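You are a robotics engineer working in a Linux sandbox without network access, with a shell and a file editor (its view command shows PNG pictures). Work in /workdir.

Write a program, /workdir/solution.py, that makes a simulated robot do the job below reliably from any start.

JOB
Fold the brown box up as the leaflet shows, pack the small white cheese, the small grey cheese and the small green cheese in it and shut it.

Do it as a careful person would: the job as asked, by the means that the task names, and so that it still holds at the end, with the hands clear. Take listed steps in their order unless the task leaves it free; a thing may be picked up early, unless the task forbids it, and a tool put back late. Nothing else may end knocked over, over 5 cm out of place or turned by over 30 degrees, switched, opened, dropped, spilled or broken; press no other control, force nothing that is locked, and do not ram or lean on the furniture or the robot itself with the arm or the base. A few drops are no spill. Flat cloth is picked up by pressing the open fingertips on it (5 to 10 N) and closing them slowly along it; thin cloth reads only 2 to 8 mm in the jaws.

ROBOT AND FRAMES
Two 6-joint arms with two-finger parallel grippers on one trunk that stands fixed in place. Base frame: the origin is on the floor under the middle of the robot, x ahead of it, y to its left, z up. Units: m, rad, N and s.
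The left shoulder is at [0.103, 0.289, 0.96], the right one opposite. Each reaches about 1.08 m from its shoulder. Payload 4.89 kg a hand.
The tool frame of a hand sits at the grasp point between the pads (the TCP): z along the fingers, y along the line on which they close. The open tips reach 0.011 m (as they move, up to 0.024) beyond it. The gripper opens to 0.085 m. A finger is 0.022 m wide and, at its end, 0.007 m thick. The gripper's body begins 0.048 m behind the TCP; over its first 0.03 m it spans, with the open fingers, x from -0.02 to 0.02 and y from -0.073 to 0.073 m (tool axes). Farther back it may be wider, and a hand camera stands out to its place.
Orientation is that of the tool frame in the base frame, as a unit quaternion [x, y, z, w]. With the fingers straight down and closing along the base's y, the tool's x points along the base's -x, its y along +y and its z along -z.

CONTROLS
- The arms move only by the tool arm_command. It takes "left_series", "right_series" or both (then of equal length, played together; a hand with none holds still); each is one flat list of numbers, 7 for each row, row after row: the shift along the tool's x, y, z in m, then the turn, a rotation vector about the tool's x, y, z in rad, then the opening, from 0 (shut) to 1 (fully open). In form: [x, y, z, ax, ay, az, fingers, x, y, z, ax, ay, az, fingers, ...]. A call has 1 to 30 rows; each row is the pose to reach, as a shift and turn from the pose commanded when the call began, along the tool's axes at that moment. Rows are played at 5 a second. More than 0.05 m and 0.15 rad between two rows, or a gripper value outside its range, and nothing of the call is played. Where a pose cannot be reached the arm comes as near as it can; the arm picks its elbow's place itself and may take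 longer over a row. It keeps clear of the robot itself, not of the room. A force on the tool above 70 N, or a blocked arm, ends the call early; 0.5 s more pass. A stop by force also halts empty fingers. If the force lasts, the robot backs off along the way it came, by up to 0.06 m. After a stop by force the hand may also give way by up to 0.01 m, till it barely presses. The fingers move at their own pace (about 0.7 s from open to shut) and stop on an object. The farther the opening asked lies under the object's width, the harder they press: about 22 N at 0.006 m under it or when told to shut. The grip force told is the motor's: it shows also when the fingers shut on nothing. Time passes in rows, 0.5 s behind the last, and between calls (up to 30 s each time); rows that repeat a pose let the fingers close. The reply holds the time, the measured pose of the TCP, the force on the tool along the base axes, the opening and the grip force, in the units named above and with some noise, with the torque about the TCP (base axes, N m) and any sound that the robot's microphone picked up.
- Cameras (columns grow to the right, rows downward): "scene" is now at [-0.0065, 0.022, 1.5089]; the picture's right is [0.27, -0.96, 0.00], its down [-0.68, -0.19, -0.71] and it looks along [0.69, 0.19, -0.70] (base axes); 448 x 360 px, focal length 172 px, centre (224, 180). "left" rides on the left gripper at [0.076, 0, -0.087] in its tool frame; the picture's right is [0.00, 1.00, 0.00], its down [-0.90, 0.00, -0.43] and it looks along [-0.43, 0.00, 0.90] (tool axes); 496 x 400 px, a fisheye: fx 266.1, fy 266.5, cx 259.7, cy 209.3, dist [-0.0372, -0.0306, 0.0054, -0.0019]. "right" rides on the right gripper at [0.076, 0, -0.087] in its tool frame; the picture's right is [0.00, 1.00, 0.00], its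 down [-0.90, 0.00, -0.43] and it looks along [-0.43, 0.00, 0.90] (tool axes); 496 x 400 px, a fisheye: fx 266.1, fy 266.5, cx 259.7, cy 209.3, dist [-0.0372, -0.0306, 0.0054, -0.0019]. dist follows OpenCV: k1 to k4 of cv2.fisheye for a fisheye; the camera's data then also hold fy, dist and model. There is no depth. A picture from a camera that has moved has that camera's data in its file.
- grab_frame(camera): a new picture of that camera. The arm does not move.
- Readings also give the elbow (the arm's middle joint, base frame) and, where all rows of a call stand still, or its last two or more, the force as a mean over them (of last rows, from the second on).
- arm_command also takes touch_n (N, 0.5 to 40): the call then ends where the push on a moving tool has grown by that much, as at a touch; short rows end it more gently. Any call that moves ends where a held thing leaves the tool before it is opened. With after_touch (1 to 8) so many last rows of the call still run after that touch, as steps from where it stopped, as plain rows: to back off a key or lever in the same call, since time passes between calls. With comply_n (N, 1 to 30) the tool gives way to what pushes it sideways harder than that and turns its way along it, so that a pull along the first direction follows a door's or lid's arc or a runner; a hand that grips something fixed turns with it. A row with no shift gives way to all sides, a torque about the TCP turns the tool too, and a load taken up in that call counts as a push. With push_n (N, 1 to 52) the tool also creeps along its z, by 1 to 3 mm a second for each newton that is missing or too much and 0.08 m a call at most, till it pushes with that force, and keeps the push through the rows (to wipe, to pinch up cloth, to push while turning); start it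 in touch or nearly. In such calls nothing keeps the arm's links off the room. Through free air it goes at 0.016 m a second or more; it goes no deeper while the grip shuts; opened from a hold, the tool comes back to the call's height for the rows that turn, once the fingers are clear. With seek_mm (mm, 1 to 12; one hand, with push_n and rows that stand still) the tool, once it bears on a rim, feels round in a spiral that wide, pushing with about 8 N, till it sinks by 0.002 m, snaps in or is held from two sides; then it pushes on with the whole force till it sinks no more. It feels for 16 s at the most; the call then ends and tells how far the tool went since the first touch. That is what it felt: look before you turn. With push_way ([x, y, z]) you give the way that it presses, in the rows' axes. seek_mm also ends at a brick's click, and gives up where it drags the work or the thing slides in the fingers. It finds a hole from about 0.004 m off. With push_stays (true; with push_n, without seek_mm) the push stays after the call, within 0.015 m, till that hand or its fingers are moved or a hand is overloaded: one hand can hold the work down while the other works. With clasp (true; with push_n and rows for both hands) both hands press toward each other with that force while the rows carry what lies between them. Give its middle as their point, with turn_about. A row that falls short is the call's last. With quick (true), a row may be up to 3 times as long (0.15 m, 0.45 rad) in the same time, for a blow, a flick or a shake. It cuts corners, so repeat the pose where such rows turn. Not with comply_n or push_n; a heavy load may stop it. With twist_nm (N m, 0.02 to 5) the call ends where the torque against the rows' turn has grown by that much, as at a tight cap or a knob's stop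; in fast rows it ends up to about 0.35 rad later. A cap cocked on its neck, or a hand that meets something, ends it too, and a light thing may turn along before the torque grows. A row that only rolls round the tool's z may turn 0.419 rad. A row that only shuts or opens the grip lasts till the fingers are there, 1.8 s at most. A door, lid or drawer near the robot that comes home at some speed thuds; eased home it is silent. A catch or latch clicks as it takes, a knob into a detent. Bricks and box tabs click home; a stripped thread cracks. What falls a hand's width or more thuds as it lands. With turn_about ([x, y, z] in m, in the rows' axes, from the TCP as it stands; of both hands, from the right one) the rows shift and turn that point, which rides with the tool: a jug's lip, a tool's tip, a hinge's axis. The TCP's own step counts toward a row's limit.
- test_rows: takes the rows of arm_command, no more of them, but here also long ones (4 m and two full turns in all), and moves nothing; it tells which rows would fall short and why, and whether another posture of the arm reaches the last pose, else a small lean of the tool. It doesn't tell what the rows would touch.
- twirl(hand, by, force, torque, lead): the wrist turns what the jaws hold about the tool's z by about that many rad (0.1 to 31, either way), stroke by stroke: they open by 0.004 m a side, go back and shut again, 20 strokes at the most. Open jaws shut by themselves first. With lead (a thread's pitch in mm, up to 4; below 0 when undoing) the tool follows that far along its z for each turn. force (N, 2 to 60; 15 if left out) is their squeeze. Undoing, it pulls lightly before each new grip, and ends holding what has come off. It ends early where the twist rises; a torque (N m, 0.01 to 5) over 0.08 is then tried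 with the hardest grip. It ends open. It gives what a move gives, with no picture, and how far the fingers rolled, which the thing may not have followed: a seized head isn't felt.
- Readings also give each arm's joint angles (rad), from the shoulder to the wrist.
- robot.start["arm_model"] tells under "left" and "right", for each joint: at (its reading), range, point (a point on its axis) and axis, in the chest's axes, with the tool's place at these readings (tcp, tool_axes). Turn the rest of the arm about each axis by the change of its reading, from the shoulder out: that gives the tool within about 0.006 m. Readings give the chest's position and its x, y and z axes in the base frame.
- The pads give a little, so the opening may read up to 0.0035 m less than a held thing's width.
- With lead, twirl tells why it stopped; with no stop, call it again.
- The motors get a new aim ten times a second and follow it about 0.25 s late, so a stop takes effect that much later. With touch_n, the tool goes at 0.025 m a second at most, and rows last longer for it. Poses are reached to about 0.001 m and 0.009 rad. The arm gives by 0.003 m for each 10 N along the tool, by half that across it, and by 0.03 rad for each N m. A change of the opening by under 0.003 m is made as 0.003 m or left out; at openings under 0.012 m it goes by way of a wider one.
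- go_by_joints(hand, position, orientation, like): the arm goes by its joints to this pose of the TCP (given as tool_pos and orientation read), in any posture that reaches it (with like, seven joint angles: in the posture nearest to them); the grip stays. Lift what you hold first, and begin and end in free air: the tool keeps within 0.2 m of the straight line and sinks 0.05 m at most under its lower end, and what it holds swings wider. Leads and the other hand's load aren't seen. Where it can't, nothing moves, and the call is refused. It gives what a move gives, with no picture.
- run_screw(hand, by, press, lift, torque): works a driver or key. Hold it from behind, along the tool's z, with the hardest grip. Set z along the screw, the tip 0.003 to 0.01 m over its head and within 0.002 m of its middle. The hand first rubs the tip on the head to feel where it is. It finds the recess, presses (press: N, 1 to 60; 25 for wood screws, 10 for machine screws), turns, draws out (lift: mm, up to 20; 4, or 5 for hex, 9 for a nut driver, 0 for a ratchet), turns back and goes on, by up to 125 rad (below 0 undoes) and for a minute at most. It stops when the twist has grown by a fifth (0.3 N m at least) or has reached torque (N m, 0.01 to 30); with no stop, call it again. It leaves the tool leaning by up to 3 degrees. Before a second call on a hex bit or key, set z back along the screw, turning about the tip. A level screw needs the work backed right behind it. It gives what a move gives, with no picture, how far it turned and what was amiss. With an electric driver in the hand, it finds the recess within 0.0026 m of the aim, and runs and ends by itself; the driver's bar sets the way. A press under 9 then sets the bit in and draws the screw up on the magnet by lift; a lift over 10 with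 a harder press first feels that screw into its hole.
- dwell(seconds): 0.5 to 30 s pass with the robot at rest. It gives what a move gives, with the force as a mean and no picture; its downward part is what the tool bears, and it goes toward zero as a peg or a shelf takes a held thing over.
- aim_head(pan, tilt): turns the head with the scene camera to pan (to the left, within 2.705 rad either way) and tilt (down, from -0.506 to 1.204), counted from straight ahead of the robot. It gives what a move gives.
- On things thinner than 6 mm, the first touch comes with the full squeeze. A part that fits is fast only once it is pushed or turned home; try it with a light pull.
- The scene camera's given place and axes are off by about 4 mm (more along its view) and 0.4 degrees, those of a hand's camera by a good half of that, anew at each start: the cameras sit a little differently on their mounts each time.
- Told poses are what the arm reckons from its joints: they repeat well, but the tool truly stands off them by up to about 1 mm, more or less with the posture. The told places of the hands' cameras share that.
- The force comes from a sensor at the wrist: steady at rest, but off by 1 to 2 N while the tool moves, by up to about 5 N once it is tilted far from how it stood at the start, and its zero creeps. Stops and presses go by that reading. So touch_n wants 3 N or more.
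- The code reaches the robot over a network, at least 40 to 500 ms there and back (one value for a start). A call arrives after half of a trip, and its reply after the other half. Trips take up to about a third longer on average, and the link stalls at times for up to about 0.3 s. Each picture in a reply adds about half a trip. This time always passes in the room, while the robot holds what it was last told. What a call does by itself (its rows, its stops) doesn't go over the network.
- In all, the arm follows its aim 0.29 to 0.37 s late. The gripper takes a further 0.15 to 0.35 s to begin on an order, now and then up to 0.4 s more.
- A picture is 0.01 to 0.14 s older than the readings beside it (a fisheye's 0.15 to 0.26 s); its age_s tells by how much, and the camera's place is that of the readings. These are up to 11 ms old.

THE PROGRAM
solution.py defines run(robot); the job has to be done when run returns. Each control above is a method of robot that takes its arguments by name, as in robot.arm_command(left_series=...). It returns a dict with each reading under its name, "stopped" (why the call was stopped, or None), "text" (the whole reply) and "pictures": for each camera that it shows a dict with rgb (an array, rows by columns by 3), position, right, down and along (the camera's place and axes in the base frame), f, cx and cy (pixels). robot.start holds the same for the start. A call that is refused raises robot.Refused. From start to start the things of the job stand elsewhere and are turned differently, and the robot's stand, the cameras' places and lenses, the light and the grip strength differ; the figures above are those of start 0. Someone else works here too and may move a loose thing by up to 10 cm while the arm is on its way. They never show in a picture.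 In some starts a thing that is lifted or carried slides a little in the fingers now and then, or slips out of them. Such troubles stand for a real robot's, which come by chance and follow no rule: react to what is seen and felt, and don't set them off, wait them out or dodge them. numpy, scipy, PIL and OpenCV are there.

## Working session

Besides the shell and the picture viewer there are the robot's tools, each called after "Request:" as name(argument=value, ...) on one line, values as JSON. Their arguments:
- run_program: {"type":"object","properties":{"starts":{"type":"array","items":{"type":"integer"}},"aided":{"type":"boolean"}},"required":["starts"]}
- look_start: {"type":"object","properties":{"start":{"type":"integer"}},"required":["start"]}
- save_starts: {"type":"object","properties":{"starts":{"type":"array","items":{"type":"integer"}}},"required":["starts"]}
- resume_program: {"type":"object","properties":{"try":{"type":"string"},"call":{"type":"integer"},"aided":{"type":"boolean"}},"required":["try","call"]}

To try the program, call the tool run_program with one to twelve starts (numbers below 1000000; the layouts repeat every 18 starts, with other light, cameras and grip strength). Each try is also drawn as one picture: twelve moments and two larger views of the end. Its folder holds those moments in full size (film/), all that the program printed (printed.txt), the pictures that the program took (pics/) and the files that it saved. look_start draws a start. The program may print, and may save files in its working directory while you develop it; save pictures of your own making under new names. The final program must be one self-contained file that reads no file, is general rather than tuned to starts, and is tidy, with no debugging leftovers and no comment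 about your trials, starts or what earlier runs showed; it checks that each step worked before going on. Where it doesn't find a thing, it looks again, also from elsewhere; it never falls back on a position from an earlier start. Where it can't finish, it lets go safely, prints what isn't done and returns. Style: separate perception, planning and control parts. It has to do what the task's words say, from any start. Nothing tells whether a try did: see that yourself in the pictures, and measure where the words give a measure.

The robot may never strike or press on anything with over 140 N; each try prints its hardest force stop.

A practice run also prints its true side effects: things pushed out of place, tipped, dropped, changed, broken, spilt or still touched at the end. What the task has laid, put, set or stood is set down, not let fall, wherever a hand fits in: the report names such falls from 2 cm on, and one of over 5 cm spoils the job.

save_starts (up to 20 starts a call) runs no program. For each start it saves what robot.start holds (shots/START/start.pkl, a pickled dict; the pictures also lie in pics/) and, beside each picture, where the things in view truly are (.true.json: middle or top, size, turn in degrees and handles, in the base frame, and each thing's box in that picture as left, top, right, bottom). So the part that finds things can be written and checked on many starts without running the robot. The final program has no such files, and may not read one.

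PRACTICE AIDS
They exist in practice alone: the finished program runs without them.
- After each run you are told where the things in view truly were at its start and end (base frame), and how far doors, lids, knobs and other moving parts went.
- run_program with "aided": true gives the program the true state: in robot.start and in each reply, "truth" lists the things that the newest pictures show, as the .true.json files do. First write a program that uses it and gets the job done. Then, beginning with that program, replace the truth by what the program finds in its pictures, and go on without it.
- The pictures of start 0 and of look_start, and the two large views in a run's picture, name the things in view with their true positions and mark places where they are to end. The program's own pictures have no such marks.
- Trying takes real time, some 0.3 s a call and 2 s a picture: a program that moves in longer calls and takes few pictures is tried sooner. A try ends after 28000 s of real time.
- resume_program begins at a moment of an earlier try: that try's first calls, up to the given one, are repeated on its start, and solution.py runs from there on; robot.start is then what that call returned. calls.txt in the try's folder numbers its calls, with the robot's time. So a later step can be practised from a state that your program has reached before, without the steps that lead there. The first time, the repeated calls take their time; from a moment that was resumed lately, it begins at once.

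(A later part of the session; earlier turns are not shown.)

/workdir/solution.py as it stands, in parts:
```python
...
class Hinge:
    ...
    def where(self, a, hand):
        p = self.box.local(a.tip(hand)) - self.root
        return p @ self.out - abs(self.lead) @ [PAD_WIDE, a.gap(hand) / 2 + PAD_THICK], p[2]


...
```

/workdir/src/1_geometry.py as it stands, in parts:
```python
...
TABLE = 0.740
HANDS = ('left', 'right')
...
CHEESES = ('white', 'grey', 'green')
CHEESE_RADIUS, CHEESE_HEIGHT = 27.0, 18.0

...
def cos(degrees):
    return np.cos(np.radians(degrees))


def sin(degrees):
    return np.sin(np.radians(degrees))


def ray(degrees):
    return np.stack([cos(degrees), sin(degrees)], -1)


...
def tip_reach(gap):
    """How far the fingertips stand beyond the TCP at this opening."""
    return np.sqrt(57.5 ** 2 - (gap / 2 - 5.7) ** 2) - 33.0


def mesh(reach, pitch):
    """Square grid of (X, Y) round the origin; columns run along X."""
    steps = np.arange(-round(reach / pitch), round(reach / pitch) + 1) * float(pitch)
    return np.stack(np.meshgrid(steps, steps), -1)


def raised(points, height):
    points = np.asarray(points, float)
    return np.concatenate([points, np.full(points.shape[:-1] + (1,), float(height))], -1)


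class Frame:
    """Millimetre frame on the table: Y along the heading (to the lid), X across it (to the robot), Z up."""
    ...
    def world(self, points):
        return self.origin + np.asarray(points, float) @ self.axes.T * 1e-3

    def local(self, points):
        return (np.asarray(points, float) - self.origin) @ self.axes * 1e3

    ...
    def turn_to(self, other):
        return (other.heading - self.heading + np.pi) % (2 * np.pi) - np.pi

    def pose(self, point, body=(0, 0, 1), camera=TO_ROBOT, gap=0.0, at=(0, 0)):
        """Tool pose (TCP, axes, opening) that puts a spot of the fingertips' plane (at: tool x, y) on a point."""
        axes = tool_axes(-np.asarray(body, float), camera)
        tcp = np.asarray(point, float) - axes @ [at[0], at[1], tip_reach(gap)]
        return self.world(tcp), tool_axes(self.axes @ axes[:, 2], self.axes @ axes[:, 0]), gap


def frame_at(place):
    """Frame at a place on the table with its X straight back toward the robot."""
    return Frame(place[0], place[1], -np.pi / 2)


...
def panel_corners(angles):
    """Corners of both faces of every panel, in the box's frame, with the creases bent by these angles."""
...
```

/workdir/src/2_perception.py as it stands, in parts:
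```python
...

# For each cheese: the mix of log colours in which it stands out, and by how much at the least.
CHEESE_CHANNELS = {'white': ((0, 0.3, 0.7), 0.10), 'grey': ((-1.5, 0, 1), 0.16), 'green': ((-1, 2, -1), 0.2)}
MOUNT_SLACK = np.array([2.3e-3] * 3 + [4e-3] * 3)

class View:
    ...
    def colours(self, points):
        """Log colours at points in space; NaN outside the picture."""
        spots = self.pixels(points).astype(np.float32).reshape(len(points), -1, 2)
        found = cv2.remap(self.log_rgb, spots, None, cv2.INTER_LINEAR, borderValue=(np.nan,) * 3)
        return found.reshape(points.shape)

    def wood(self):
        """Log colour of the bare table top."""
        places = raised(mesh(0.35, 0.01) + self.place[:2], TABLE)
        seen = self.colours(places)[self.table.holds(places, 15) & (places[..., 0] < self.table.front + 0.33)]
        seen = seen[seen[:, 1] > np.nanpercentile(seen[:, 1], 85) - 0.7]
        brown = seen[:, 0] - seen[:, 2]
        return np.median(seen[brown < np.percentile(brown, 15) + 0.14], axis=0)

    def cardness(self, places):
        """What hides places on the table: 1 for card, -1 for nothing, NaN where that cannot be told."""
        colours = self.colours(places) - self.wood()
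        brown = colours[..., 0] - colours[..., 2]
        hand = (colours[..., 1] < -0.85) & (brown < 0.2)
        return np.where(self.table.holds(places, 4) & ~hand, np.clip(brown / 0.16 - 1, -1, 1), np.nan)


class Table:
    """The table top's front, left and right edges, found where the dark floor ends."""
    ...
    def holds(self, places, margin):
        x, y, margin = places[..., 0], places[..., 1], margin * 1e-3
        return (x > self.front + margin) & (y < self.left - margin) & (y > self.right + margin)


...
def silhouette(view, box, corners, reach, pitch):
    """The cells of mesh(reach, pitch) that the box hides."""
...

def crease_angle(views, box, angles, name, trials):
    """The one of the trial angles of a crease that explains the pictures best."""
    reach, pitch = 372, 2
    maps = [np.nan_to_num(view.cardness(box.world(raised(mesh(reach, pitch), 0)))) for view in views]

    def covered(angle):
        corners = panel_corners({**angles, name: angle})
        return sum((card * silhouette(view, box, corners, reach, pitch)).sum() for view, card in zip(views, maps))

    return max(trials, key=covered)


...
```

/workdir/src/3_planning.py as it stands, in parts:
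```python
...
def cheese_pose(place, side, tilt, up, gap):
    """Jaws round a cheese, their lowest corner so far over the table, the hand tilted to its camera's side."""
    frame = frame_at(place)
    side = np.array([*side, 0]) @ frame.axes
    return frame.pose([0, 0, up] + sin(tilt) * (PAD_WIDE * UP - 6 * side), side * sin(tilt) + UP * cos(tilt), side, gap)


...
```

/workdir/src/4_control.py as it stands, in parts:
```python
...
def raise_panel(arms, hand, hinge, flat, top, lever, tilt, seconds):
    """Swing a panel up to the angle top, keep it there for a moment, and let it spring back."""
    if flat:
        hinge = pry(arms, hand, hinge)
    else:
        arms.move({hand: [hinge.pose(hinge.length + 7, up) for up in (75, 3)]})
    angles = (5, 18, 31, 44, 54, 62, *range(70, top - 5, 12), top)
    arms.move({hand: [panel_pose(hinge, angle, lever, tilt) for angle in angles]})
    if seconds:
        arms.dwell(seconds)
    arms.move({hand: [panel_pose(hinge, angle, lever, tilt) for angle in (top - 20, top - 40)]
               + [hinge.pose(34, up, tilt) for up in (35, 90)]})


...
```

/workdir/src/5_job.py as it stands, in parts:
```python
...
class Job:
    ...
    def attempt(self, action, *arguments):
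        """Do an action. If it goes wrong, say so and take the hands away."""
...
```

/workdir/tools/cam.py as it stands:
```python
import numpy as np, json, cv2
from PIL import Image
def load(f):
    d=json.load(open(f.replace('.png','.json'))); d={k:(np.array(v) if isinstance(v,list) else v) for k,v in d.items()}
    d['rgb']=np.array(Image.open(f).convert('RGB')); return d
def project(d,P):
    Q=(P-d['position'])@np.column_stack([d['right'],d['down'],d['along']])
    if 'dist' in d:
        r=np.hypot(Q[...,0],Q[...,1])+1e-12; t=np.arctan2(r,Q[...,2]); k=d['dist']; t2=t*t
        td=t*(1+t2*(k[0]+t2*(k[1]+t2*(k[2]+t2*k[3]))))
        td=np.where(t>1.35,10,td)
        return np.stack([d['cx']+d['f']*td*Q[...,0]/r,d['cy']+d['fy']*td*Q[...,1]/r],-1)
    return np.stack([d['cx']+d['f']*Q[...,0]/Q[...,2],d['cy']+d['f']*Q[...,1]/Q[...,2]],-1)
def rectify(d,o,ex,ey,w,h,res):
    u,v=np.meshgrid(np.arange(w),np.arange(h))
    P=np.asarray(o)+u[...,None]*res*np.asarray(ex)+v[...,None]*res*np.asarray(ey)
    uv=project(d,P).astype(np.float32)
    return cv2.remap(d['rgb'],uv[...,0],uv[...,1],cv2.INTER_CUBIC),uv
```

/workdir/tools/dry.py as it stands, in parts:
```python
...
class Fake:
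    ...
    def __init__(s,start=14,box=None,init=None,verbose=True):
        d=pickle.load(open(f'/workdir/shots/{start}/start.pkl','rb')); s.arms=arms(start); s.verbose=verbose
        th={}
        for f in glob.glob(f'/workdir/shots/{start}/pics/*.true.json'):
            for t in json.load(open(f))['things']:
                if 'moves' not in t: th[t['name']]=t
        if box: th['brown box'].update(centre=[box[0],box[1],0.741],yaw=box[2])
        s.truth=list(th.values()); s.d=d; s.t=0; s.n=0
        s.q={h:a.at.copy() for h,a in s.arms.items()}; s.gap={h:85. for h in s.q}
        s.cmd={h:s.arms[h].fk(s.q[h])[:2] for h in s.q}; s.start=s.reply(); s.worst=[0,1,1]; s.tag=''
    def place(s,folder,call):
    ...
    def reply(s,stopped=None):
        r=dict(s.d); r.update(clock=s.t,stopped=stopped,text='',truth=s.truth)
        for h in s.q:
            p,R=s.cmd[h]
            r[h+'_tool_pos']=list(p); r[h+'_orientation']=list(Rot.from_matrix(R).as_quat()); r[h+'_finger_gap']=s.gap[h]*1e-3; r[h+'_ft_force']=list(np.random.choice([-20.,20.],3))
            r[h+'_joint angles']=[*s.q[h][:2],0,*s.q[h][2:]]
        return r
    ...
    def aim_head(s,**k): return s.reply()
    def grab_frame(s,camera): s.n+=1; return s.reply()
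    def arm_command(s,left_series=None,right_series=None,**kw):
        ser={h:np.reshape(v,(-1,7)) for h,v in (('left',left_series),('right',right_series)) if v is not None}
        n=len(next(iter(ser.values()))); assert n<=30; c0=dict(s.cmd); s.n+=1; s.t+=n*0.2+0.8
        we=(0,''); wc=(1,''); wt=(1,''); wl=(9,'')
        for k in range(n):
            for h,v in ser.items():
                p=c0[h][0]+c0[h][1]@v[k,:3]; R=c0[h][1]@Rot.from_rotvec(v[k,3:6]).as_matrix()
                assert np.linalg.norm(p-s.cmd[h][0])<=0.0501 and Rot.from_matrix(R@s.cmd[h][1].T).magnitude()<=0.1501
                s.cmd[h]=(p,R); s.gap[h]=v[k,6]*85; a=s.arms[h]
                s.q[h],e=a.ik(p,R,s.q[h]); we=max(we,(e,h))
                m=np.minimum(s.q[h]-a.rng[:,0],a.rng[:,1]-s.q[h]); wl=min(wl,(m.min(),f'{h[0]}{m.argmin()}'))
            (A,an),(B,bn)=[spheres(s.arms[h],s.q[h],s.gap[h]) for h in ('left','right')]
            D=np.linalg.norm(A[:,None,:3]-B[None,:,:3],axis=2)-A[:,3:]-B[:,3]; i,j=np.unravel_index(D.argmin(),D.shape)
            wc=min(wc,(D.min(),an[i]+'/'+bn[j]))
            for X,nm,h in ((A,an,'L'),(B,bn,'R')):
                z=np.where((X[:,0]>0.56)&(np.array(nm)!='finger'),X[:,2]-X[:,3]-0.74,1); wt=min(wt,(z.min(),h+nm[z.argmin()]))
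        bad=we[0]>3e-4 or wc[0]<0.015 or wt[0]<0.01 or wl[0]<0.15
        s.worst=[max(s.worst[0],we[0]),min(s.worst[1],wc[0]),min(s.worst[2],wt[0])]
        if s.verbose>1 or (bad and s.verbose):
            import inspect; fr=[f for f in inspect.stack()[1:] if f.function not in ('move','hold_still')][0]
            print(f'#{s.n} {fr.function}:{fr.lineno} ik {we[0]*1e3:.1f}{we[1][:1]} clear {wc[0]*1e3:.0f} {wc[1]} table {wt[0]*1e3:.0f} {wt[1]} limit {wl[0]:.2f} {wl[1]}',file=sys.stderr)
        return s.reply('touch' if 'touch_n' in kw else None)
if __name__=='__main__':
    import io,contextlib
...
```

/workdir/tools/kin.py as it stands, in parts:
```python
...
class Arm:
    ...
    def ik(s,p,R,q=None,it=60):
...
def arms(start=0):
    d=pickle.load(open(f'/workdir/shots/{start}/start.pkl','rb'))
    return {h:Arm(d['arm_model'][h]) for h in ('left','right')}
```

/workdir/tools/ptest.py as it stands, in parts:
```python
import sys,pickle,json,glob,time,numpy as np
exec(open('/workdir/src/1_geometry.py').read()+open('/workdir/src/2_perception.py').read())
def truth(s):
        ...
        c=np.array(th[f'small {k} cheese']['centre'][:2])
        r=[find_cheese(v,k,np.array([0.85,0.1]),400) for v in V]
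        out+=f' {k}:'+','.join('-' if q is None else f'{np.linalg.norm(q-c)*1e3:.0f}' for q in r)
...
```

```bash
            if all(seen[name] >= least[name] for name in least):
                return
            self.angles.update(seen)
        raise Trouble(f'the {" or ".join(least)} does not stay folded')

    def is_flat(self, name):
        return self.angles.get(name, 0) < 15

    def fold_sides(self):
        for side in (FAR, NEAR):
            name = f'{NAMES[side]} side'
            self.fold(lambda: raise_side(self.arms, self.box, side, self.is_flat(name)), {name: 78}, {name: 65})

    def fold_front_ears(self):
        ears = ('near front ear', 'far front ear')
        self.fold(lambda: fold_ears(self.arms, self.box, -1, 81, 150), dict.fromkeys(ears, 84), dict.fromkeys(ears, 20))

    def lock_front(self):
        loose = {name: self.angles.get(name, 0) for name in LOCKED}
        outcomes = [LOCKED, loose] + [{**loose, 'front wall': wall, 'wall top': top, 'inner wall': 70}
                                      for wall, top in ((0, 8), (25, 8), (45, 25), (65, 30))]
        for _ in range(TRIES):
            clicks = self.arms.clicks
            self.attempt(roll_front, self.arms, self.box, self.angles)
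            self.angles.update(LOCKED)
            self.locate_box(unsure=LOCKED)
            self.angles.update(likeliest(self.views, self.box, self.angles, outcomes))
            if self.angles['front wall'] == 90 and self.arms.clicks > clicks:
                return
        raise Trouble('the front wall does not lock')

    def fold_back_ears(self):
        ears = ('near back ear', 'far back ear')
        self.fold(lambda: fold_ears(self.arms, self.box, 1, 89, 164), dict.fromkeys(ears, 93), dict.fromkeys(ears, 20))

    def crease_lid(self):
        for side in (FAR, NEAR):
            name = f'{NAMES[side]} wing'
            self.fold(lambda: raise_wing(self.arms, self.box, side, self.is_flat(name)), {name: 86}, {name: 70})
        self.fold(lambda: raise_flap(self.arms, self.box, self.is_flat('flap')), {'flap': 48}, {'flap': 30})

    def fold_back(self):
        self.fold(lambda: raise_back(self.arms, self.box, self.is_flat('back wall')),
                  {'back wall': 40, 'lid': 14}, {'back wall': 25})

    def pack_cheese(self, kind):
        hand = self.box.front
        tilt = grip_tilt(hand, self.cheeses[kind])
        place, side = self.aim_at_cheese(hand, kind, tilt)
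        target, target_side = box_spot(self.box, self.packed.values())
        del self.cheeses[kind]
        carry_cheese(self.arms, hand, place, side, target, target_side, tilt, 62)

    def pack(self):
        for kind in CHEESES:
            for _ in range(TRIES):
                self.find_cheeses()
                self.attempt(self.pack_cheese, kind)
                self.locate_box()
                place = find_cheese(self.views, kind, self.box.origin[:2], 300, self.packed.values())
                if place is not None and in_box(place, self.box):
                    self.cheeses.pop(kind, None)
                    self.packed[kind] = place
                    break
                if place is not None:
                    self.cheeses[kind] = place
            else:
                raise Trouble(f'the {kind} cheese is not in the box')

    def shut(self):
        outcomes = [SHUT, {**SHUT, 'lid': 84}, {**SHUT, 'lid': 75}, {**SHUT, 'flap': 50}] + [
            {'back wall': wall, 'lid': lid, 'flap': 50} for wall, lid in ((45, 20), (45, 50), (70, 60))]
        for _ in range(TRIES):
            self.attempt(shut_lid, self.arms, self.box)
            self.angles.update(SHUT)
            self.locate_box(unsure=SHUT)
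            outcome = likeliest(self.views, self.box, self.angles, outcomes)
            if outcome is SHUT:
                return
            self.angles.update(outcome)
        raise Trouble('the lid does not stay shut')

    def steps(self):
        return (('find the box and the cheeses', self.find_things), ('lay the blank out', self.lay_out),
                ('raise the sides', self.fold_sides), ('fold the front ears in', self.fold_front_ears),
                ('roll and lock the front wall', self.lock_front), ('fold the back ears in', self.fold_back_ears),
                ('crease the wings and the flap', self.crease_lid), ('raise the back wall', self.fold_back),
                ('pack the cheeses', self.pack), ('shut the box', self.shut))


def run(robot):
    job = Job(robot)
    steps = job.steps()
    for index, (_, step) in enumerate(steps):
        if not job.attempt(step):
            print('Not done:', '; '.join(name for name, _ in steps[index:]))
            return
    print('The box is folded, packed and shut.')
E
sed -i 's/^TO_ROBOT, TO_LID, TO_FRONT = .*/&\nUP = np.array([0, 0, 1.0])/' src/1_geometry.py; ls runs/014_start14/pics | head; cat runs/032_start14/pics/236_right.json | head -c 600
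```

```text
000_left.json
000_left.png
000_right.json
000_right.png
000_scene.json
000_scene.png
041_left.json
041_left.png
042_right.json
042_right.png
{"position": [0.7349, -0.2957, 0.9757], "right": [-0.9998, 0.0204, -0.0021], "down": [0.0159, 0.8343, 0.5511], "along": [0.0129, 0.551, -0.8345], "f": 266.1, "cx": 259.7, "cy": 209.3, "fy": 266.5, "dist": [-0.0372, -0.0306, 0.0054, -0.0019], "model": "fisheye", "age_s": 0.244}
```

```bash
cd /workdir && cat > /tmp/crops.py <<'E'
import sys,pickle,json,glob,numpy as np,cv2
sys.path.insert(0,'tools')
from cam import *
from PIL import Image
rows=[]
for s in (0,1,3,5,7,8,9,11,14,17):
    d=pickle.load(open(f'shots/{s}/start.pkl','rb')); th={}
    for f in glob.glob(f'shots/{s}/pics/*.true.json'):
        for t in json.load(open(f))['things']: th[t['name']]=t
    p={k:(np.array(v) if isinstance(v,list) else v) for k,v in d['pictures']['left'].items()}
    col=[]
    for k in ('white','grey','green'):
        c=np.array(th[f'small {k} cheese']['centre']); u=project(p,c)
        im=cv2.warpAffine(p['rgb'],np.array([[2,0,64-2*u[0]],[0,2,64-2*u[1]]],float),(128,128),flags=cv2.INTER_CUBIC)
        col.append(im)
    rows.append(np.vstack(col))
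Image.fromarray(np.hstack(rows)).save('view/a.png')
E
python3 /tmp/crops.py
```

```text
(no output)
```

View /workdir/view/a.png

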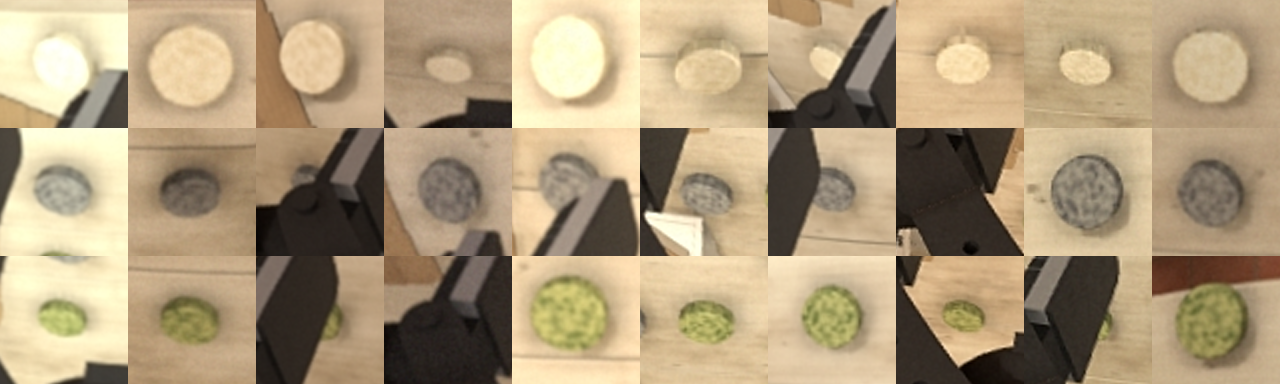

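```bash
cd /workdir && python3 - <<'E'
s=open('src/2_perception.py').read()
s=s[:s.index('def crease_angle')]+'''def likeliest(views, box, angles, states):
    """The one of the states (angles of some creases) whose silhouette covers the most card in the pictures."""
    reach, pitch = 372, 2
    maps = [np.nan_to_num(view.cardness(box.world(raised(mesh(reach, pitch), 0)))) for view in views]

    def covered(state):
        corners = panel_corners({**angles, **state})
        return sum((card * silhouette(view, box, corners, reach, pitch)).sum() for view, card in zip(views, maps))

    return max(states, key=covered)


def rim_scores(view, kind, centres):
    """How clearly a cheese's outline shows round each of the centres: about 1 for a cheese, 0 for none."""
    channel, least, near_rim = CHEESE_LOOKS[kind]
    ways = ray(np.arange(0, 360, 18.0)) * 1e-3
    facing = (view.place[:2] - centres) @ ways.T > 0
    heights = TABLE + np.where(facing, near_rim, CHEESE_TOP)[..., None] * 1e-3
    inner, outer = (view.colours(np.concatenate([centres[:, None] + radius * ways, heights], -1)) @ channel
                    for radius in (CHEESE_RADIUS - 3, CHEESE_RADIUS + 3))
    return np.nan_to_num(np.tanh((inner - outer) / least), nan=-0.3).mean(axis=1)


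def looks_like(view, kind, centre):
    patch = view.colours(raised(centre + mesh(0.014, 0.002), TABLE + CHEESE_TOP * 1e-3)).reshape(-1, 3) - view.wood()
    red, green, blue = patch.mean(axis=0)
    greenness = 2 * green - red - blue
    if not patch[:, 1].std() < 0.2:
        return False
    if kind == 'green':
        return greenness > 0.18 and green > -0.9
    if kind == 'grey':
        return greenness < 0.15 and -0.3 < red - blue < 0.03 and -0.95 < green < -0.13
    return greenness < 0.18 and -0.22 < red - blue < 0.13 and green > -0.25


def sightings(view, kind, centres):
    """Score and place of every spot among the centres that looks like this cheese."""
    centres = centres[np.linalg.norm(centres - view.place[:2], axis=1) < 0.55]
    scores = np.concatenate([rim_scores(view, kind, part) for part in np.array_split(centres, 4)])
    while scores.max() > 0.4:
        rough = centres[scores.argmax()]
        scores[np.linalg.norm(centres - rough, axis=1) < 0.03] = 0
        close = (rough + mesh(6, 0.5) * 1e-3).reshape(-1, 2)
        fine = rim_scores(view, kind, close)
        centre = np.average(close, axis=0, weights=np.maximum(fine - fine.max() + 0.08, 0))
        if fine.max() > 0.6 and looks_like(view, kind, centre):
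            yield fine.max(), centre


def find_cheese(views, kind, near, reach, taken):
    """Where a cheese lies within reach (mm) of a place, other than at the places taken; None if nowhere."""
    table, centres = views[0].table, (near + mesh(reach, 4) * 1e-3).reshape(-1, 2)
    centres = centres[table.holds(centres, 0) & (centres[:, 0] < table.front + 0.55)]
    found = [(score - 0.5 * np.linalg.norm(place - view.place[:2]), place)
             for view in views for score, place in sightings(view, kind, centres)
             if all(np.linalg.norm(place - other) > 0.03 for other in taken)]
    return max(found, key=lambda sighting: sighting[0])[1] if found else None


def is_bare(views, place):
    """Whether one of the pictures shows nothing but the table top round a place."""
    patches = [view.colours(raised(place + mesh(0.04, 0.004), TABLE)).reshape(-1, 3) - view.wood() for view in views]
    return any((abs(patch[:, 1] - np.median(patch[:, 1])) < 0.25).mean() > 0.97 and np.median(patch[:, 1]) > -0.5
               for patch in patches)


'''
s=s.replace('''# For each cheese: the mix of log colours in which it stands out, and by how much at the least.
CHEESE_CHANNELS = {'white': ((0, 0.3, 0.7), 0.10), 'grey': ((-1.5, 0, 1), 0.16), 'green': ((-1, 2, -1), 0.2)}
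''','''# For each cheese: the mix of log colours in which it stands out, by how much at the least, and the height of
# its outline on the camera's side (the white one's flank is like the table, so only its top shows).
CHEESE_LOOKS = {'white': ((0, 0.3, 0.7), 0.10, CHEESE_TOP), 'grey': ((-1.5, 0, 1), 0.16, 1),
                'green': ((-1, 2, -1), 0.2, 1)}
''')
open('src/2_perception.py','w').write(s)
g=open('src/1_geometry.py').read()
g=g.replace('CHEESE_RADIUS, CHEESE_HEIGHT = 27.0, 18.0','CHEESE_RADIUS, CHEESE_TOP = 27.0, 18.5')
open('src/1_geometry.py','w').write(g)
p=open('tools/ptest.py').read().replace("find_cheese(v,k,np.array([0.85,0.1]),400)","find_cheese([v],k,np.array([0.85,0.1]),500,[])")
open('tools/ptest.py','w').write(p)
E
python3 tools/ptest.py | sed -E 's/rough.*(white:)/\1/'
cat > dev/spy.py <<'E'


# ---------------------------------------------------------------- DEV ONLY
import inspect, pickle, base64, time, traceback
SHORT={'right side':'Rs','left side':'Ls','right front ear':'Rfe','left front ear':'Lfe','right back ear':'Rbe','left back ear':'Lbe','front wall':'fw','wall top':'wt','inner wall':'iw','back wall':'bw','lid':'lid','lid flap':'flap','right lid wing':'Rw','left lid wing':'Lw'}
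def fm(v,d=1): return '('+' '.join(f'{x:.{d}f}' for x in v)+')'
_print=print
class Spy:
    def __init__(s,robot):
        s.r=robot; s.start=robot.start; s.Refused=robot.Refused; s.n=CFG.get('call',0); s.job=None; s.f=open('log.txt','w'); s.th={}; s.shots=[]; s.last=robot.start; s.note(robot.start)
    def w(s,*a): _print(*a,file=s.f,flush=True)
    def note(s,r):
        s.last=r; s.now={t['name']:t for t in r.get('truth',[])}; s.th.update(s.now)
    def truebox(s):
        th=s.now if 'brown box' in s.now else s.th
        if 'brown box' not in th: return None
        b=th['brown box']; c=np.array(b['centre'][:2]); a=np.radians(b['yaw']+90)
        M={'back wall':(0,81.5),'front wall':(0,-81.5),'right side':(86.5,0),'left side':(-86.5,0)}
        P=[(np.zeros(2),c)]+[(np.array(v)*1e-3,np.array(th['brown box '+k]['pivot'][:2])) for k,v in M.items() if 'brown box '+k in th]
        if 'brown box lid flap' in th and abs(th['brown box lid flap']['pivot'][2]-0.741)<0.003:
            d=np.array(th['brown box lid flap']['pivot'][:2])-np.mean([w for m,w in P],0); a=np.arctan2(d[1],d[0]) if len(P)==5 else a
        ax=np.array([np.cos(a),np.sin(a)]); ex=np.array([ax[1],-ax[0]])
        c=np.mean([w-ex*m[0]-ax*m[1] for m,w in P],0)
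        return Frame(c[0],c[1],a)
    def boxerr(s,b):
        t=s.truebox()
        return '-' if t is None or b is None else f'B{fm(b.local(t.origin)[:2])} {np.degrees(b.turn_to(t)):.1f}'
    def angs(s): return ' '.join(f"{v}={s.now['brown box '+k]['now']:.0f}" for k,v in SHORT.items() if 'brown box '+k in s.now and abs(s.now['brown box '+k]['now'])>1.5)
    def call(s,name,hands,**kw):
        fr=[f for f in inspect.stack(0)[2:] if f.function not in ('move','stay','dwell','lift','<listcomp>','look')][0]
        s.n+=1
        try: r=getattr(s.r,name)(**kw)
        except s.Refused as e: s.w('REFUSED',e); raise
        s.note(r)
        if name=='grab_frame':
            s.shots.append(dict(n=s.n,hand=kw['camera'],picture=r['pictures'][kw['camera']],truth=s.now,angles=dict(s.job.angles),where=fr.function,box=s.job.box and (s.job.box.x,s.job.box.y,s.job.box.heading))); return r
        box=s.job.box or frame_at((0.75,-0.1)); out=f"#{s.n} {r['clock']:.1f} {fr.function}:{fr.lineno}"+''.join(f' {k}={v}' for k,v in kw.items() if k in('touch_n','push_n','seconds'))
        for h in hands:
            R=Rot.from_quat(r[h+'_orientation']).as_matrix(); g=r[h+'_finger_gap']*1e3
            out+=f" |{h[0].upper()}{fm(box.local(r[h+'_tool_pos']+R[:,2]*tip_reach(g)*1e-3))} F{fm(np.array(r[h+'_ft_force'])@box.axes,0)} g{g:.0f}/{r[h+'_finger_force']:.1f}"
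        s.w(out,'|',s.angs(),s.boxerr(box) if 'brown box' in s.now else '')
        for l in r['text'].split('\n'):
            if l.strip() and not l.startswith(('clock','left_','right_','chest','head pan','right joints','left joints','stops so far')) and 'as much as was asked' not in l: s.w('    >>',l[:200])
        return r
    def arm_command(s,**kw): return s.call('arm_command',[h for h in HANDS if h+'_series' in kw],**kw)
    def dwell(s,**kw): return s.call('dwell',[],**kw)
    def grab_frame(s,**kw): return s.call('grab_frame',[],**kw)
def run(robot):
    spy=Spy(robot); job=spy.job=Job(spy); G=globals()
    def say(*a): _print(*a); spy.w('!!',*a)
    G['print']=say
    f0,l0,c0=fit_box,likeliest,find_cheese
    def f1(views,box,angles,panels,calibrate=False):
        b=f0(views,box,angles,panels,calibrate); spy.w('  FIT',calibrate,'before',spy.boxerr(box),'after',spy.boxerr(b),{h:fm(m*1e3) for h,m in job.mounts.items()} if calibrate else ''); return b
    def l1(*a):
        r=l0(*a); spy.w('  SEEN',r,'true',spy.angs()); return r
    def c1(views,kind,*a):
        r=c0(views,kind,*a); t=spy.th.get(f'small {kind} cheese')
        spy.w('  CHEESE',kind,r if r is None else fm(r,3),'true',t and t['centre'],'err',fm((r-t['centre'][:2])*1e3) if t and r is not None else '-'); return r
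    G.update(fit_box=f1,likeliest=l1,find_cheese=c1)
    if 'state' in CFG:
        st=pickle.loads(base64.b64decode(CFG['state']))
        job.box=Frame(*st['box']); job.table=Table.__new__(Table); job.table.__dict__.update(st['table'])
        for k in ('mounts','angles','cheeses','packed'): setattr(job,k,st[k])
        job.arms.aim=st['aim']
    steps=job.steps(); t0=time.time()
    try:
        for i,(name,step) in enumerate(steps):
            if not CFG.get('first',0)<=i<=CFG.get('last',99): continue
            spy.w(f'== {i} {name} (after call {spy.n}, real {time.time()-t0:.0f})')
            if job.box: pickle.dump(dict(call=spy.n,box=(job.box.x,job.box.y,job.box.heading),table=job.table.__dict__,mounts=job.mounts,angles=job.angles,cheeses=job.cheeses,packed=job.packed,aim=job.arms.aim),open(f'state{i}.pkl','wb'))
            if not job.attempt(step): say('FAILED at',i,name); break
        else:
            say('done',spy.angs())
            pickle.dump(dict(call=spy.n,box=(job.box.x,job.box.y,job.box.heading),table=job.table.__dict__,mounts=job.mounts,angles=job.angles,cheeses=job.cheeses,packed=job.packed,aim=job.arms.aim),open(f'state{CFG.get("last",9)+1}.pkl','wb'))
    except Exception: say(traceback.format_exc())
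    pickle.dump(dict(shots=spy.shots,mounts=job.mounts,table=job.table and job.table.__dict__),open('shots.pkl','wb'))
E
cat > tools/build.py <<'E'
"""build.py final | dev [last] [run first]"""
import sys,glob,base64,pickle
src=''.join(open(f).read() for f in sorted(glob.glob('/workdir/src/*.py')))
if sys.argv[1]=='dev':
    cfg={'last':int(sys.argv[2]) if len(sys.argv)>2 else 9}
    if len(sys.argv)>3:
        run=sorted(glob.glob(f'/workdir/runs/{sys.argv[3]}*'))[-1]; b=open(glob.glob(f'{run}/**/state{sys.argv[4]}.pkl',recursive=True)[0],'rb').read()
        cfg.update(first=int(sys.argv[4]),state=base64.b64encode(b).decode(),call=pickle.loads(b)['call']); print('resume',run,'call',cfg['call'])
    src+=open('/workdir/dev/spy.py').read()+f'CFG={cfg!r}\n'
open('/workdir/solution.py','w').write(src); compile(src,'solution.py','exec'); print(src.count('\n'),'lines')
E
python3 tools/build.py dev 1
```

```text
0 table 0.624 0.549 -0.535 white:4,7 grey:3,4 green:3,- 1.7s
1 table 0.632 0.550 -0.583 white:2,3 grey:2,- green:3,- 1.8s
2 table 0.640 0.399 -0.749 white:9,3 grey:9,3 green:6,- 1.6s
3 table 0.582 0.501 -0.553 white:8,6 grey:-,4 green:-,- 1.8s
4 table 0.586 0.551 -0.569 white:3,2 grey:2,- green:1,5 1.7s
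5 table 0.634 0.454 -0.747 white:3,421 grey:3,- green:-,- 1.6s
6 table 0.580 0.452 -0.658 white:8,11 grey:-,9 green:-,- 1.7s
7 table 0.632 0.498 -0.605 white:6,5 grey:-,- green:7,1 1.8s
8 table 0.636 0.404 -0.704 white:3,363 grey:4,- green:4,- 1.6s
9 table 0.586 0.502 -0.654 white:86,439 grey:-,- green:4,- 1.7s
10 table 0.580 0.553 -0.636 white:2,420 grey:2,- green:3,2 1.6s
11 table 0.578 0.399 -0.655 white:10,9 grey:-,8 green:-,- 1.7s
12 table 0.588 0.403 -0.839 white:2,343 grey:1,1 green:3,- 1.7s
13 table 0.580 0.350 -0.777 white:5,3 grey:-,2 green:4,6 1.9s
14 table 0.588 0.497 -0.688 white:5,662 grey:1,- green:-,7 1.9s
15 table 0.578 0.400 -0.629 white:6,4 grey:7,- green:-,- 1.7s
16 table 0.590 0.453 -0.788 white:2,6 grey:1,2 green:2,- 1.8s
17 table 0.594 0.348 -0.833 white:3,493 grey:5,5 green:4,5 1.8s
1321 lines
```

```bash
cd /workdir && python3 - <<'E'
s=open('tools/dry.py').read()
s=s[:s.index("if __name__")]
s=s.replace("r[h+'_ft_force']=list(np.random.choice([-20.,20.],3))","r[h+'_ft_force']=[0,0,0]; r[h+'_finger_force']=6")
s=s.replace("def grab_frame(s,camera): s.n+=1; return s.reply()","def grab_frame(s,camera): s.n+=1; s.t+=0.5; return s.reply()")
s=s.replace("        we=(0,'')","""        import inspect; fr=[f for f in inspect.stack(0)[1:] if f.function not in ('move','stay','lift','look')][0]
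        if 'touch_n' in kw and fr.function in ('feel_hinge','hold_down','slide_blank','press_wall_top'):
            ser={h:v*([0.5 if kw['touch_n']>=4 else 0.76]*6+[1]) for h,v in ser.items()}
        we=(0,'')""")
s=s.replace("            import inspect; fr=[f for f in inspect.stack()[1:] if f.function not in ('move','hold_still')][0]\n","")
s=s.replace("return s.reply('touch' if 'touch_n' in kw else None)","r=s.reply('as much as was asked' if 'touch_n' in kw else None); r['text']='click' if 'push_n' in kw else ''; s.per[fr.function]=s.per.get(fr.function,0)+n*0.2+0.8; return r")
s=s.replace("s.tag=''","s.tag=''; s.per={}")
s+='''
EDGES={0:(.624,.549,-.535),1:(.632,.55,-.583),2:(.64,.399,-.749),3:(.582,.501,-.553),4:(.586,.551,-.569),5:(.634,.454,-.747),6:(.58,.452,-.658),7:(.632,.498,-.605),8:(.636,.404,-.704),9:(.586,.502,-.654),10:(.58,.553,-.636),11:(.578,.399,-.655),12:(.588,.403,-.839),13:(.58,.35,-.777),14:(.588,.497,-.688),15:(.578,.4,-.629),16:(.59,.453,-.788),17:(.594,.348,-.833)}
def dry(start,v,steps):
    src=''.join(open(f).read() for f in sorted(glob.glob('/workdir/src/*.py')))
    src=src.replace('if not clasped','if False').replace('@ hinge.out > 3','@ hinge.out > -99')
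    g={'__name__':'sol'}; exec(compile(src,'solution.py','exec'),g)
    f=Fake(start,verbose=v); th={t['name']:t for t in f.truth}; b=th['brown box']
    W={'box':g['Frame'](*b['centre'][:2],np.radians(b['yaw']+90)),**{k:np.array(th[f'small {k} cheese']['centre'][:2]) for k in g['CHEESES']}}
    class V:
        def __init__(s,*a): pass
    def tinit(s,views): s.front,s.left,s.right=EDGES[start]
    g['Table'].__init__=tinit
    sb,cc=g['slide_blank'],g['carry_cheese']
    def sb2(a,box,goal): sb(a,box,goal); W['box']=goal
    def cc2(a,hand,place,side,target,ts,tilt,h):
        cc(a,hand,place,side,target,ts,tilt,h); k=min(g['CHEESES'],key=lambda k:np.linalg.norm(W[k]-place)); W[k]=target
        if h<40: print(f'   {hand} {k} {place.round(2)}->{target.round(2)} tilt {tilt:.0f}',file=sys.stderr)
    def lk(views,box,angles,states): return states[-1] if len(states[0])==1 else states[0]
    g.update(View=V,search_box=lambda *a:W['box'],fit_box=lambda *a,**k:W['box'],likeliest=lk,find_cheese=lambda v,k,*a:W[k],is_bare=lambda *a:True,slide_blank=sb2,carry_cheese=cc2)
    job=g['Job'](f)
    for name,step in job.steps()[:steps]:
        if not job.attempt(step): break
    print('start',start,'calls',f.n,'time',round(f.t),'worst',np.round(np.array(f.worst)*1e3,1),{k:round(t) for k,t in f.per.items()} if v>1 or steps>5 else '',file=sys.stderr)
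if __name__=='__main__':
    for s in (range(18) if sys.argv[1]=='all' else map(int,sys.argv[1].split(','))):
        dry(s,int(sys.argv[2]) if len(sys.argv)>2 else 1,int(sys.argv[3]) if len(sys.argv)>3 else 99)
'''
open('tools/dry.py','w').write(s)
E
time python3 tools/dry.py 1,8 1
```

```text
start 1 calls 240 time 430 worst [ 0.1 24.2 39.3] {'find_things': 4, 'locate_box': 52, 'slide_blank': 11, 'calibrate': 15, 'raise_side': 7, 'hold_down': 37, 'feel_hinge': 27, 'pry': 16, 'raise_panel': 27, 'fold_ears': 34, 'roll_front': 22, 'crease_inner_wall': 4, 'press_wall_top': 12, 'raise_lid_edge': 15, 'raise_back': 20, 'aim_at_cheese': 9, 'grip_cheese': 11, 'carry_cheese': 24, 'shut_lid': 24}
   right white [0.88 0.2 ]->[ 0.7  -0.46] tilt 29
#19 aim_at_cheese:1093 ik 0.1r clear 423 upper/elbow table 128 Rcam limit 0.13 r2
   right grey [1.   0.02]->[ 0.93 -0.5 ] tilt 32
   left green [0.99 0.12]->[0.87 0.18] tilt 20
   right green [0.87 0.18]->[ 0.83 -0.52] tilt 25
#84 raise_panel:816 ik 116.7l clear 35 elbow/w3 table 59 Rpalm limit 0.00 l2
#147 press_wall_top:894 ik 0.1l clear 40 w2/w3 table 87 Rpalm limit 0.13 l2
start 8 calls 284 time 512 worst [116.7  27.8  39.3] {'find_things': 4, 'shift_cheese': 9, 'aim_at_cheese': 27, 'grip_cheese': 25, 'carry_cheese': 57, 'locate_box': 54, 'slide_blank': 15, 'calibrate': 15, 'raise_side': 7, 'hold_down': 37, 'feel_hinge': 27, 'pry': 16, 'raise_panel': 27, 'fold_ears': 34, 'roll_front': 22, 'crease_inner_wall': 4, 'press_wall_top': 12, 'raise_lid_edge': 15, 'raise_back': 20, 'shut_lid': 24}

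real	0m7.033s
user	0m7.103s
sys	0m0.112s
```

```bash
cd /workdir && python3 - <<'E'
s=open('src/4_control.py').read()
s=s.replace("+ [hinge.pose(34, up, tilt) for up in (35, 90)]})","+ [hinge.pose(32, 38, tilt / 2), hinge.pose(32, 90)]})")
open('src/4_control.py','w').write(s)
E
python3 tools/dry.py 8 1 2>&1 | cut -c1-150; python3 tools/dry.py all 1 2
```

```text
   right white [0.88 0.2 ]->[ 0.7  -0.46] tilt 29
#19 aim_at_cheese:1093 ik 0.1r clear 423 upper/elbow table 128 Rcam limit 0.13 r2
   right grey [1.   0.02]->[ 0.93 -0.5 ] tilt 32
   left green [0.99 0.12]->[0.87 0.18] tilt 20
   right green [0.87 0.18]->[ 0.83 -0.52] tilt 25
#147 press_wall_top:894 ik 0.1l clear 40 w2/w3 table 87 Rpalm limit 0.13 l2
start 8 calls 284 time 511 worst [ 0.1 27.8 39.3] {'find_things': 4, 'shift_cheese': 9, 'aim_at_cheese': 27, 'grip_cheese': 25, 'carry_cheese': 57, 'l   left white [0.68 0.22]->[0.68 0.28] tilt 12
   left grey [0.8  0.31]->[0.81 0.33] tilt 12
start 0 calls 49 time 75 worst [1.000e-01 1.703e+02 5.430e+01] 
start 1 calls 27 time 43 worst [1.000e-01 1.703e+02 5.430e+01] 
   left white [0.72 0.05]->[0.72 0.17] tilt 12
   left grey [0.86 0.13]->[0.91 0.17] tilt 12
start 2 calls 49 time 74 worst [1.000e-01 1.703e+02 5.430e+01] 
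   left white [0.65 0.22]->[0.65 0.27] tilt 12
   left grey [0.95 0.07]->[0.85 0.28] tilt 15
start 3 calls 49 time 76 worst [1.000e-01 1.703e+02 5.430e+01] 
   left white [0.76 0.2 ]->[0.73 0.22] tilt 12
start 4 calls 38 time 60 worst [1.000e-01 1.703e+02 5.430e+01] 
   left grey [0.74 0.11]->[0.73 0.17] tilt 12
   left green [0.94 0.  ]->[0.92 0.17] tilt 19
   left white [1.05 0.16]->[0.92 0.27] tilt 29
start 5 calls 60 time 87 worst [1.000e-01 1.703e+02 4.530e+01] 
#8 aim_at_cheese:1093 ik 6.5l clear 409 elbow/elbow table 123 Lcam limit 0.00 l2
#10 grip_cheese:970 ik 0.1l clear 451 upper/upper table 63 Lcam limit 0.09 l2
#11 grip_cheese:971 ik 0.0l clear 451 upper/upper table 38 Lcam limit 0.07 l2
#12 grip_cheese:975 ik 0.0l clear 451 upper/upper table 38 Lcam limit 0.07 l2
   left green [1.05 0.08]->[0.87 0.25] tilt 33
start 6 calls 38 time 60 worst [  6.5 170.3  37.8] 
   left grey [0.86 0.14]->[0.86 0.17] tilt 12
start 7 calls 38 time 60 worst [1.000e-01 1.703e+02 5.430e+01] 
   right white [0.88 0.2 ]->[ 0.7  -0.46] tilt 29
#19 aim_at_cheese:1093 ik 0.1r clear 423 upper/elbow table 128 Rcam limit 0.13 r2
   right grey [1.   0.02]->[ 0.93 -0.5 ] tilt 32
   left green [0.99 0.12]->[0.87 0.18] tilt 20
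   right green [0.87 0.18]->[ 0.83 -0.52] tilt 25
start 8 calls 71 time 122 worst [1.000e-01 1.703e+02 4.050e+01] 
   left white [0.98 0.03]->[0.87 0.18] tilt 23
start 9 calls 38 time 60 worst [1.000e-01 1.703e+02 5.430e+01] 
   left green [0.8  0.21]->[0.83 0.25] tilt 12
start 10 calls 38 time 62 worst [1.000e-01 1.703e+02 5.430e+01] 
   left white [0.82 0.15]->[0.82 0.17] tilt 12
#19 aim_at_cheese:1093 ik 63.8l clear 382 w2/finger table 80 Lcam limit 0.00 l2
#21 grip_cheese:970 ik 44.0l clear 384 elbow/upper table 33 Lcam limit 0.00 l2
#22 grip_cheese:971 ik 57.3l clear 385 elbow/upper table -5 Lcam limit 0.00 l2
#23 grip_cheese:975 ik 57.3l clear 385 elbow/upper table -5 Lcam limit 0.00 l2
#24 carry_cheese:984 ik 0.1l clear 384 elbow/upper table 64 Lcam limit 0.08 l2
   left grey [ 0.97 -0.11]->[0.87 0.26] tilt 35
#30 aim_at_cheese:1093 ik 147.5l clear 431 elbow/upper table 117 Lcam limit 0.00 l2
#32 grip_cheese:970 ik 119.8l clear 431 elbow/upper table 43 Lcam limit 0.00 l2
#33 grip_cheese:971 ik 169.9l clear 431 elbow/upper table 37 Lcam limit 0.09 l2
#34 grip_cheese:975 ik 169.8l clear 431 elbow/upper table 30 Lcam limit 0.00 l2
#35 carry_cheese:984 ik 41.4l clear 432 elbow/upper table 32 Lcam limit 0.00 l2
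   left green [ 1.03 -0.02]->[0.73 0.21] tilt 36
start 11 calls 60 time 90 worst [169.9 170.3  -4.8] 
   left grey [0.72 0.1 ]->[0.72 0.17] tilt 12
   left green [0.94 0.04]->[0.88 0.25] tilt 16
start 12 calls 49 time 77 worst [1.000e-01 1.703e+02 5.430e+01] 
   left white [ 0.68 -0.02]->[0.68 0.17] tilt 12
   left green [0.89 0.1 ]->[0.87 0.17] tilt 12
   left grey [ 0.89 -0.04]->[0.78 0.21] tilt 13
start 13 calls 60 time 89 worst [1.000e-01 1.703e+02 5.430e+01] 
start 14 calls 27 time 43 worst [1.000e-01 1.703e+02 5.430e+01] 
   left white [0.67 0.12]->[0.68 0.17] tilt 12
   left green [0.99 0.05]->[0.87 0.26] tilt 25
start 15 calls 49 time 74 worst [1.000e-01 1.703e+02 5.430e+01] 
   left grey [0.87 0.13]->[0.87 0.17] tilt 12
   left green [0.99 0.13]->[0.88 0.27] tilt 19
start 16 calls 49 time 73 worst [1.000e-01 1.703e+02 5.430e+01] 
   left green [0.61 0.05]->[0.65 0.23] tilt 12
   left grey [0.76 0.04]->[0.81 0.17] tilt 12
start 17 calls 49 time 77 worst [1.000e-01 1.703e+02 5.430e+01] 
```

```bash
cd /workdir && cat > /tmp/r.py <<'E'
import sys,glob,numpy as np
sys.path.insert(0,'tools')
from kin import *
exec(''.join(open(f).read() for f in sorted(glob.glob('src/*.py'))))
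A=arms(0)
for hand in HANDS:
  a=A[hand]
  for off in (0,-8,8):
    out=[]
    for tilt in (0,12,20,25,30,34,38,42):
        res=[]
        for up,gap in ((2.5,76),(95,85)):
            q=None; best=None
            for r in np.arange(0.8,1.15,0.004):
                ang=-20 if hand=='left' else 20
                pl=ARM_BASES[hand]+r*ray(ang); p,R,_=cheese_pose(pl,ray(ang+180+off),tilt,up,gap)
                q,e=a.ik(p,R,q)
                if e>2e-4 or q[2]-a.rng[2,0]<0.1: break
                best=r
            res.append(round(best,3))
        out.append(f'{tilt}:{res[0]}/{res[1]}')
    print(hand,off,*out)
print(a.rng)
E
python3 /tmp/r.py
```

```text
left 0 0:0.924/0.912 12:0.972/0.964 20:1.004/0.996 25:1.02/1.016 30:1.036/1.032 34:1.044/1.044 38:1.052/1.056 42:1.06/1.064
left -8 0:0.924/0.912 12:0.972/0.964 20:1.004/0.996 25:1.02/1.016 30:1.032/1.032 34:1.044/1.044 38:1.052/1.052 42:1.06/1.064
left 8 0:0.924/0.912 12:0.972/0.964 20:1.0/0.996 25:1.02/1.016 30:1.032/1.032 34:1.044/1.044 38:1.052/1.052 42:1.06/1.06
right 0 0:0.92/0.912 12:0.972/0.964 20:1.004/0.996 25:1.02/1.016 30:1.036/1.032 34:1.044/1.044 38:1.052/1.056 42:1.06/1.064
right -8 0:0.92/0.912 12:0.972/0.964 20:1.0/0.996 25:1.02/1.016 30:1.032/1.032 34:1.044/1.04 38:1.052/1.052 42:1.06/1.06
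right 8 0:0.92/0.912 12:0.972/0.964 20:1.004/0.996 25:1.02/1.016 30:1.032/1.032 34:1.044/1.044 38:1.052/1.052 42:1.06/1.064
[[-2.96706  2.96706]
 [-1.65806  1.95477]
 [ 0.03491  2.86234]
 [-1.15192  4.76475]
 [-2.96706  2.96706]
 [-3.05433  3.05433]]
```

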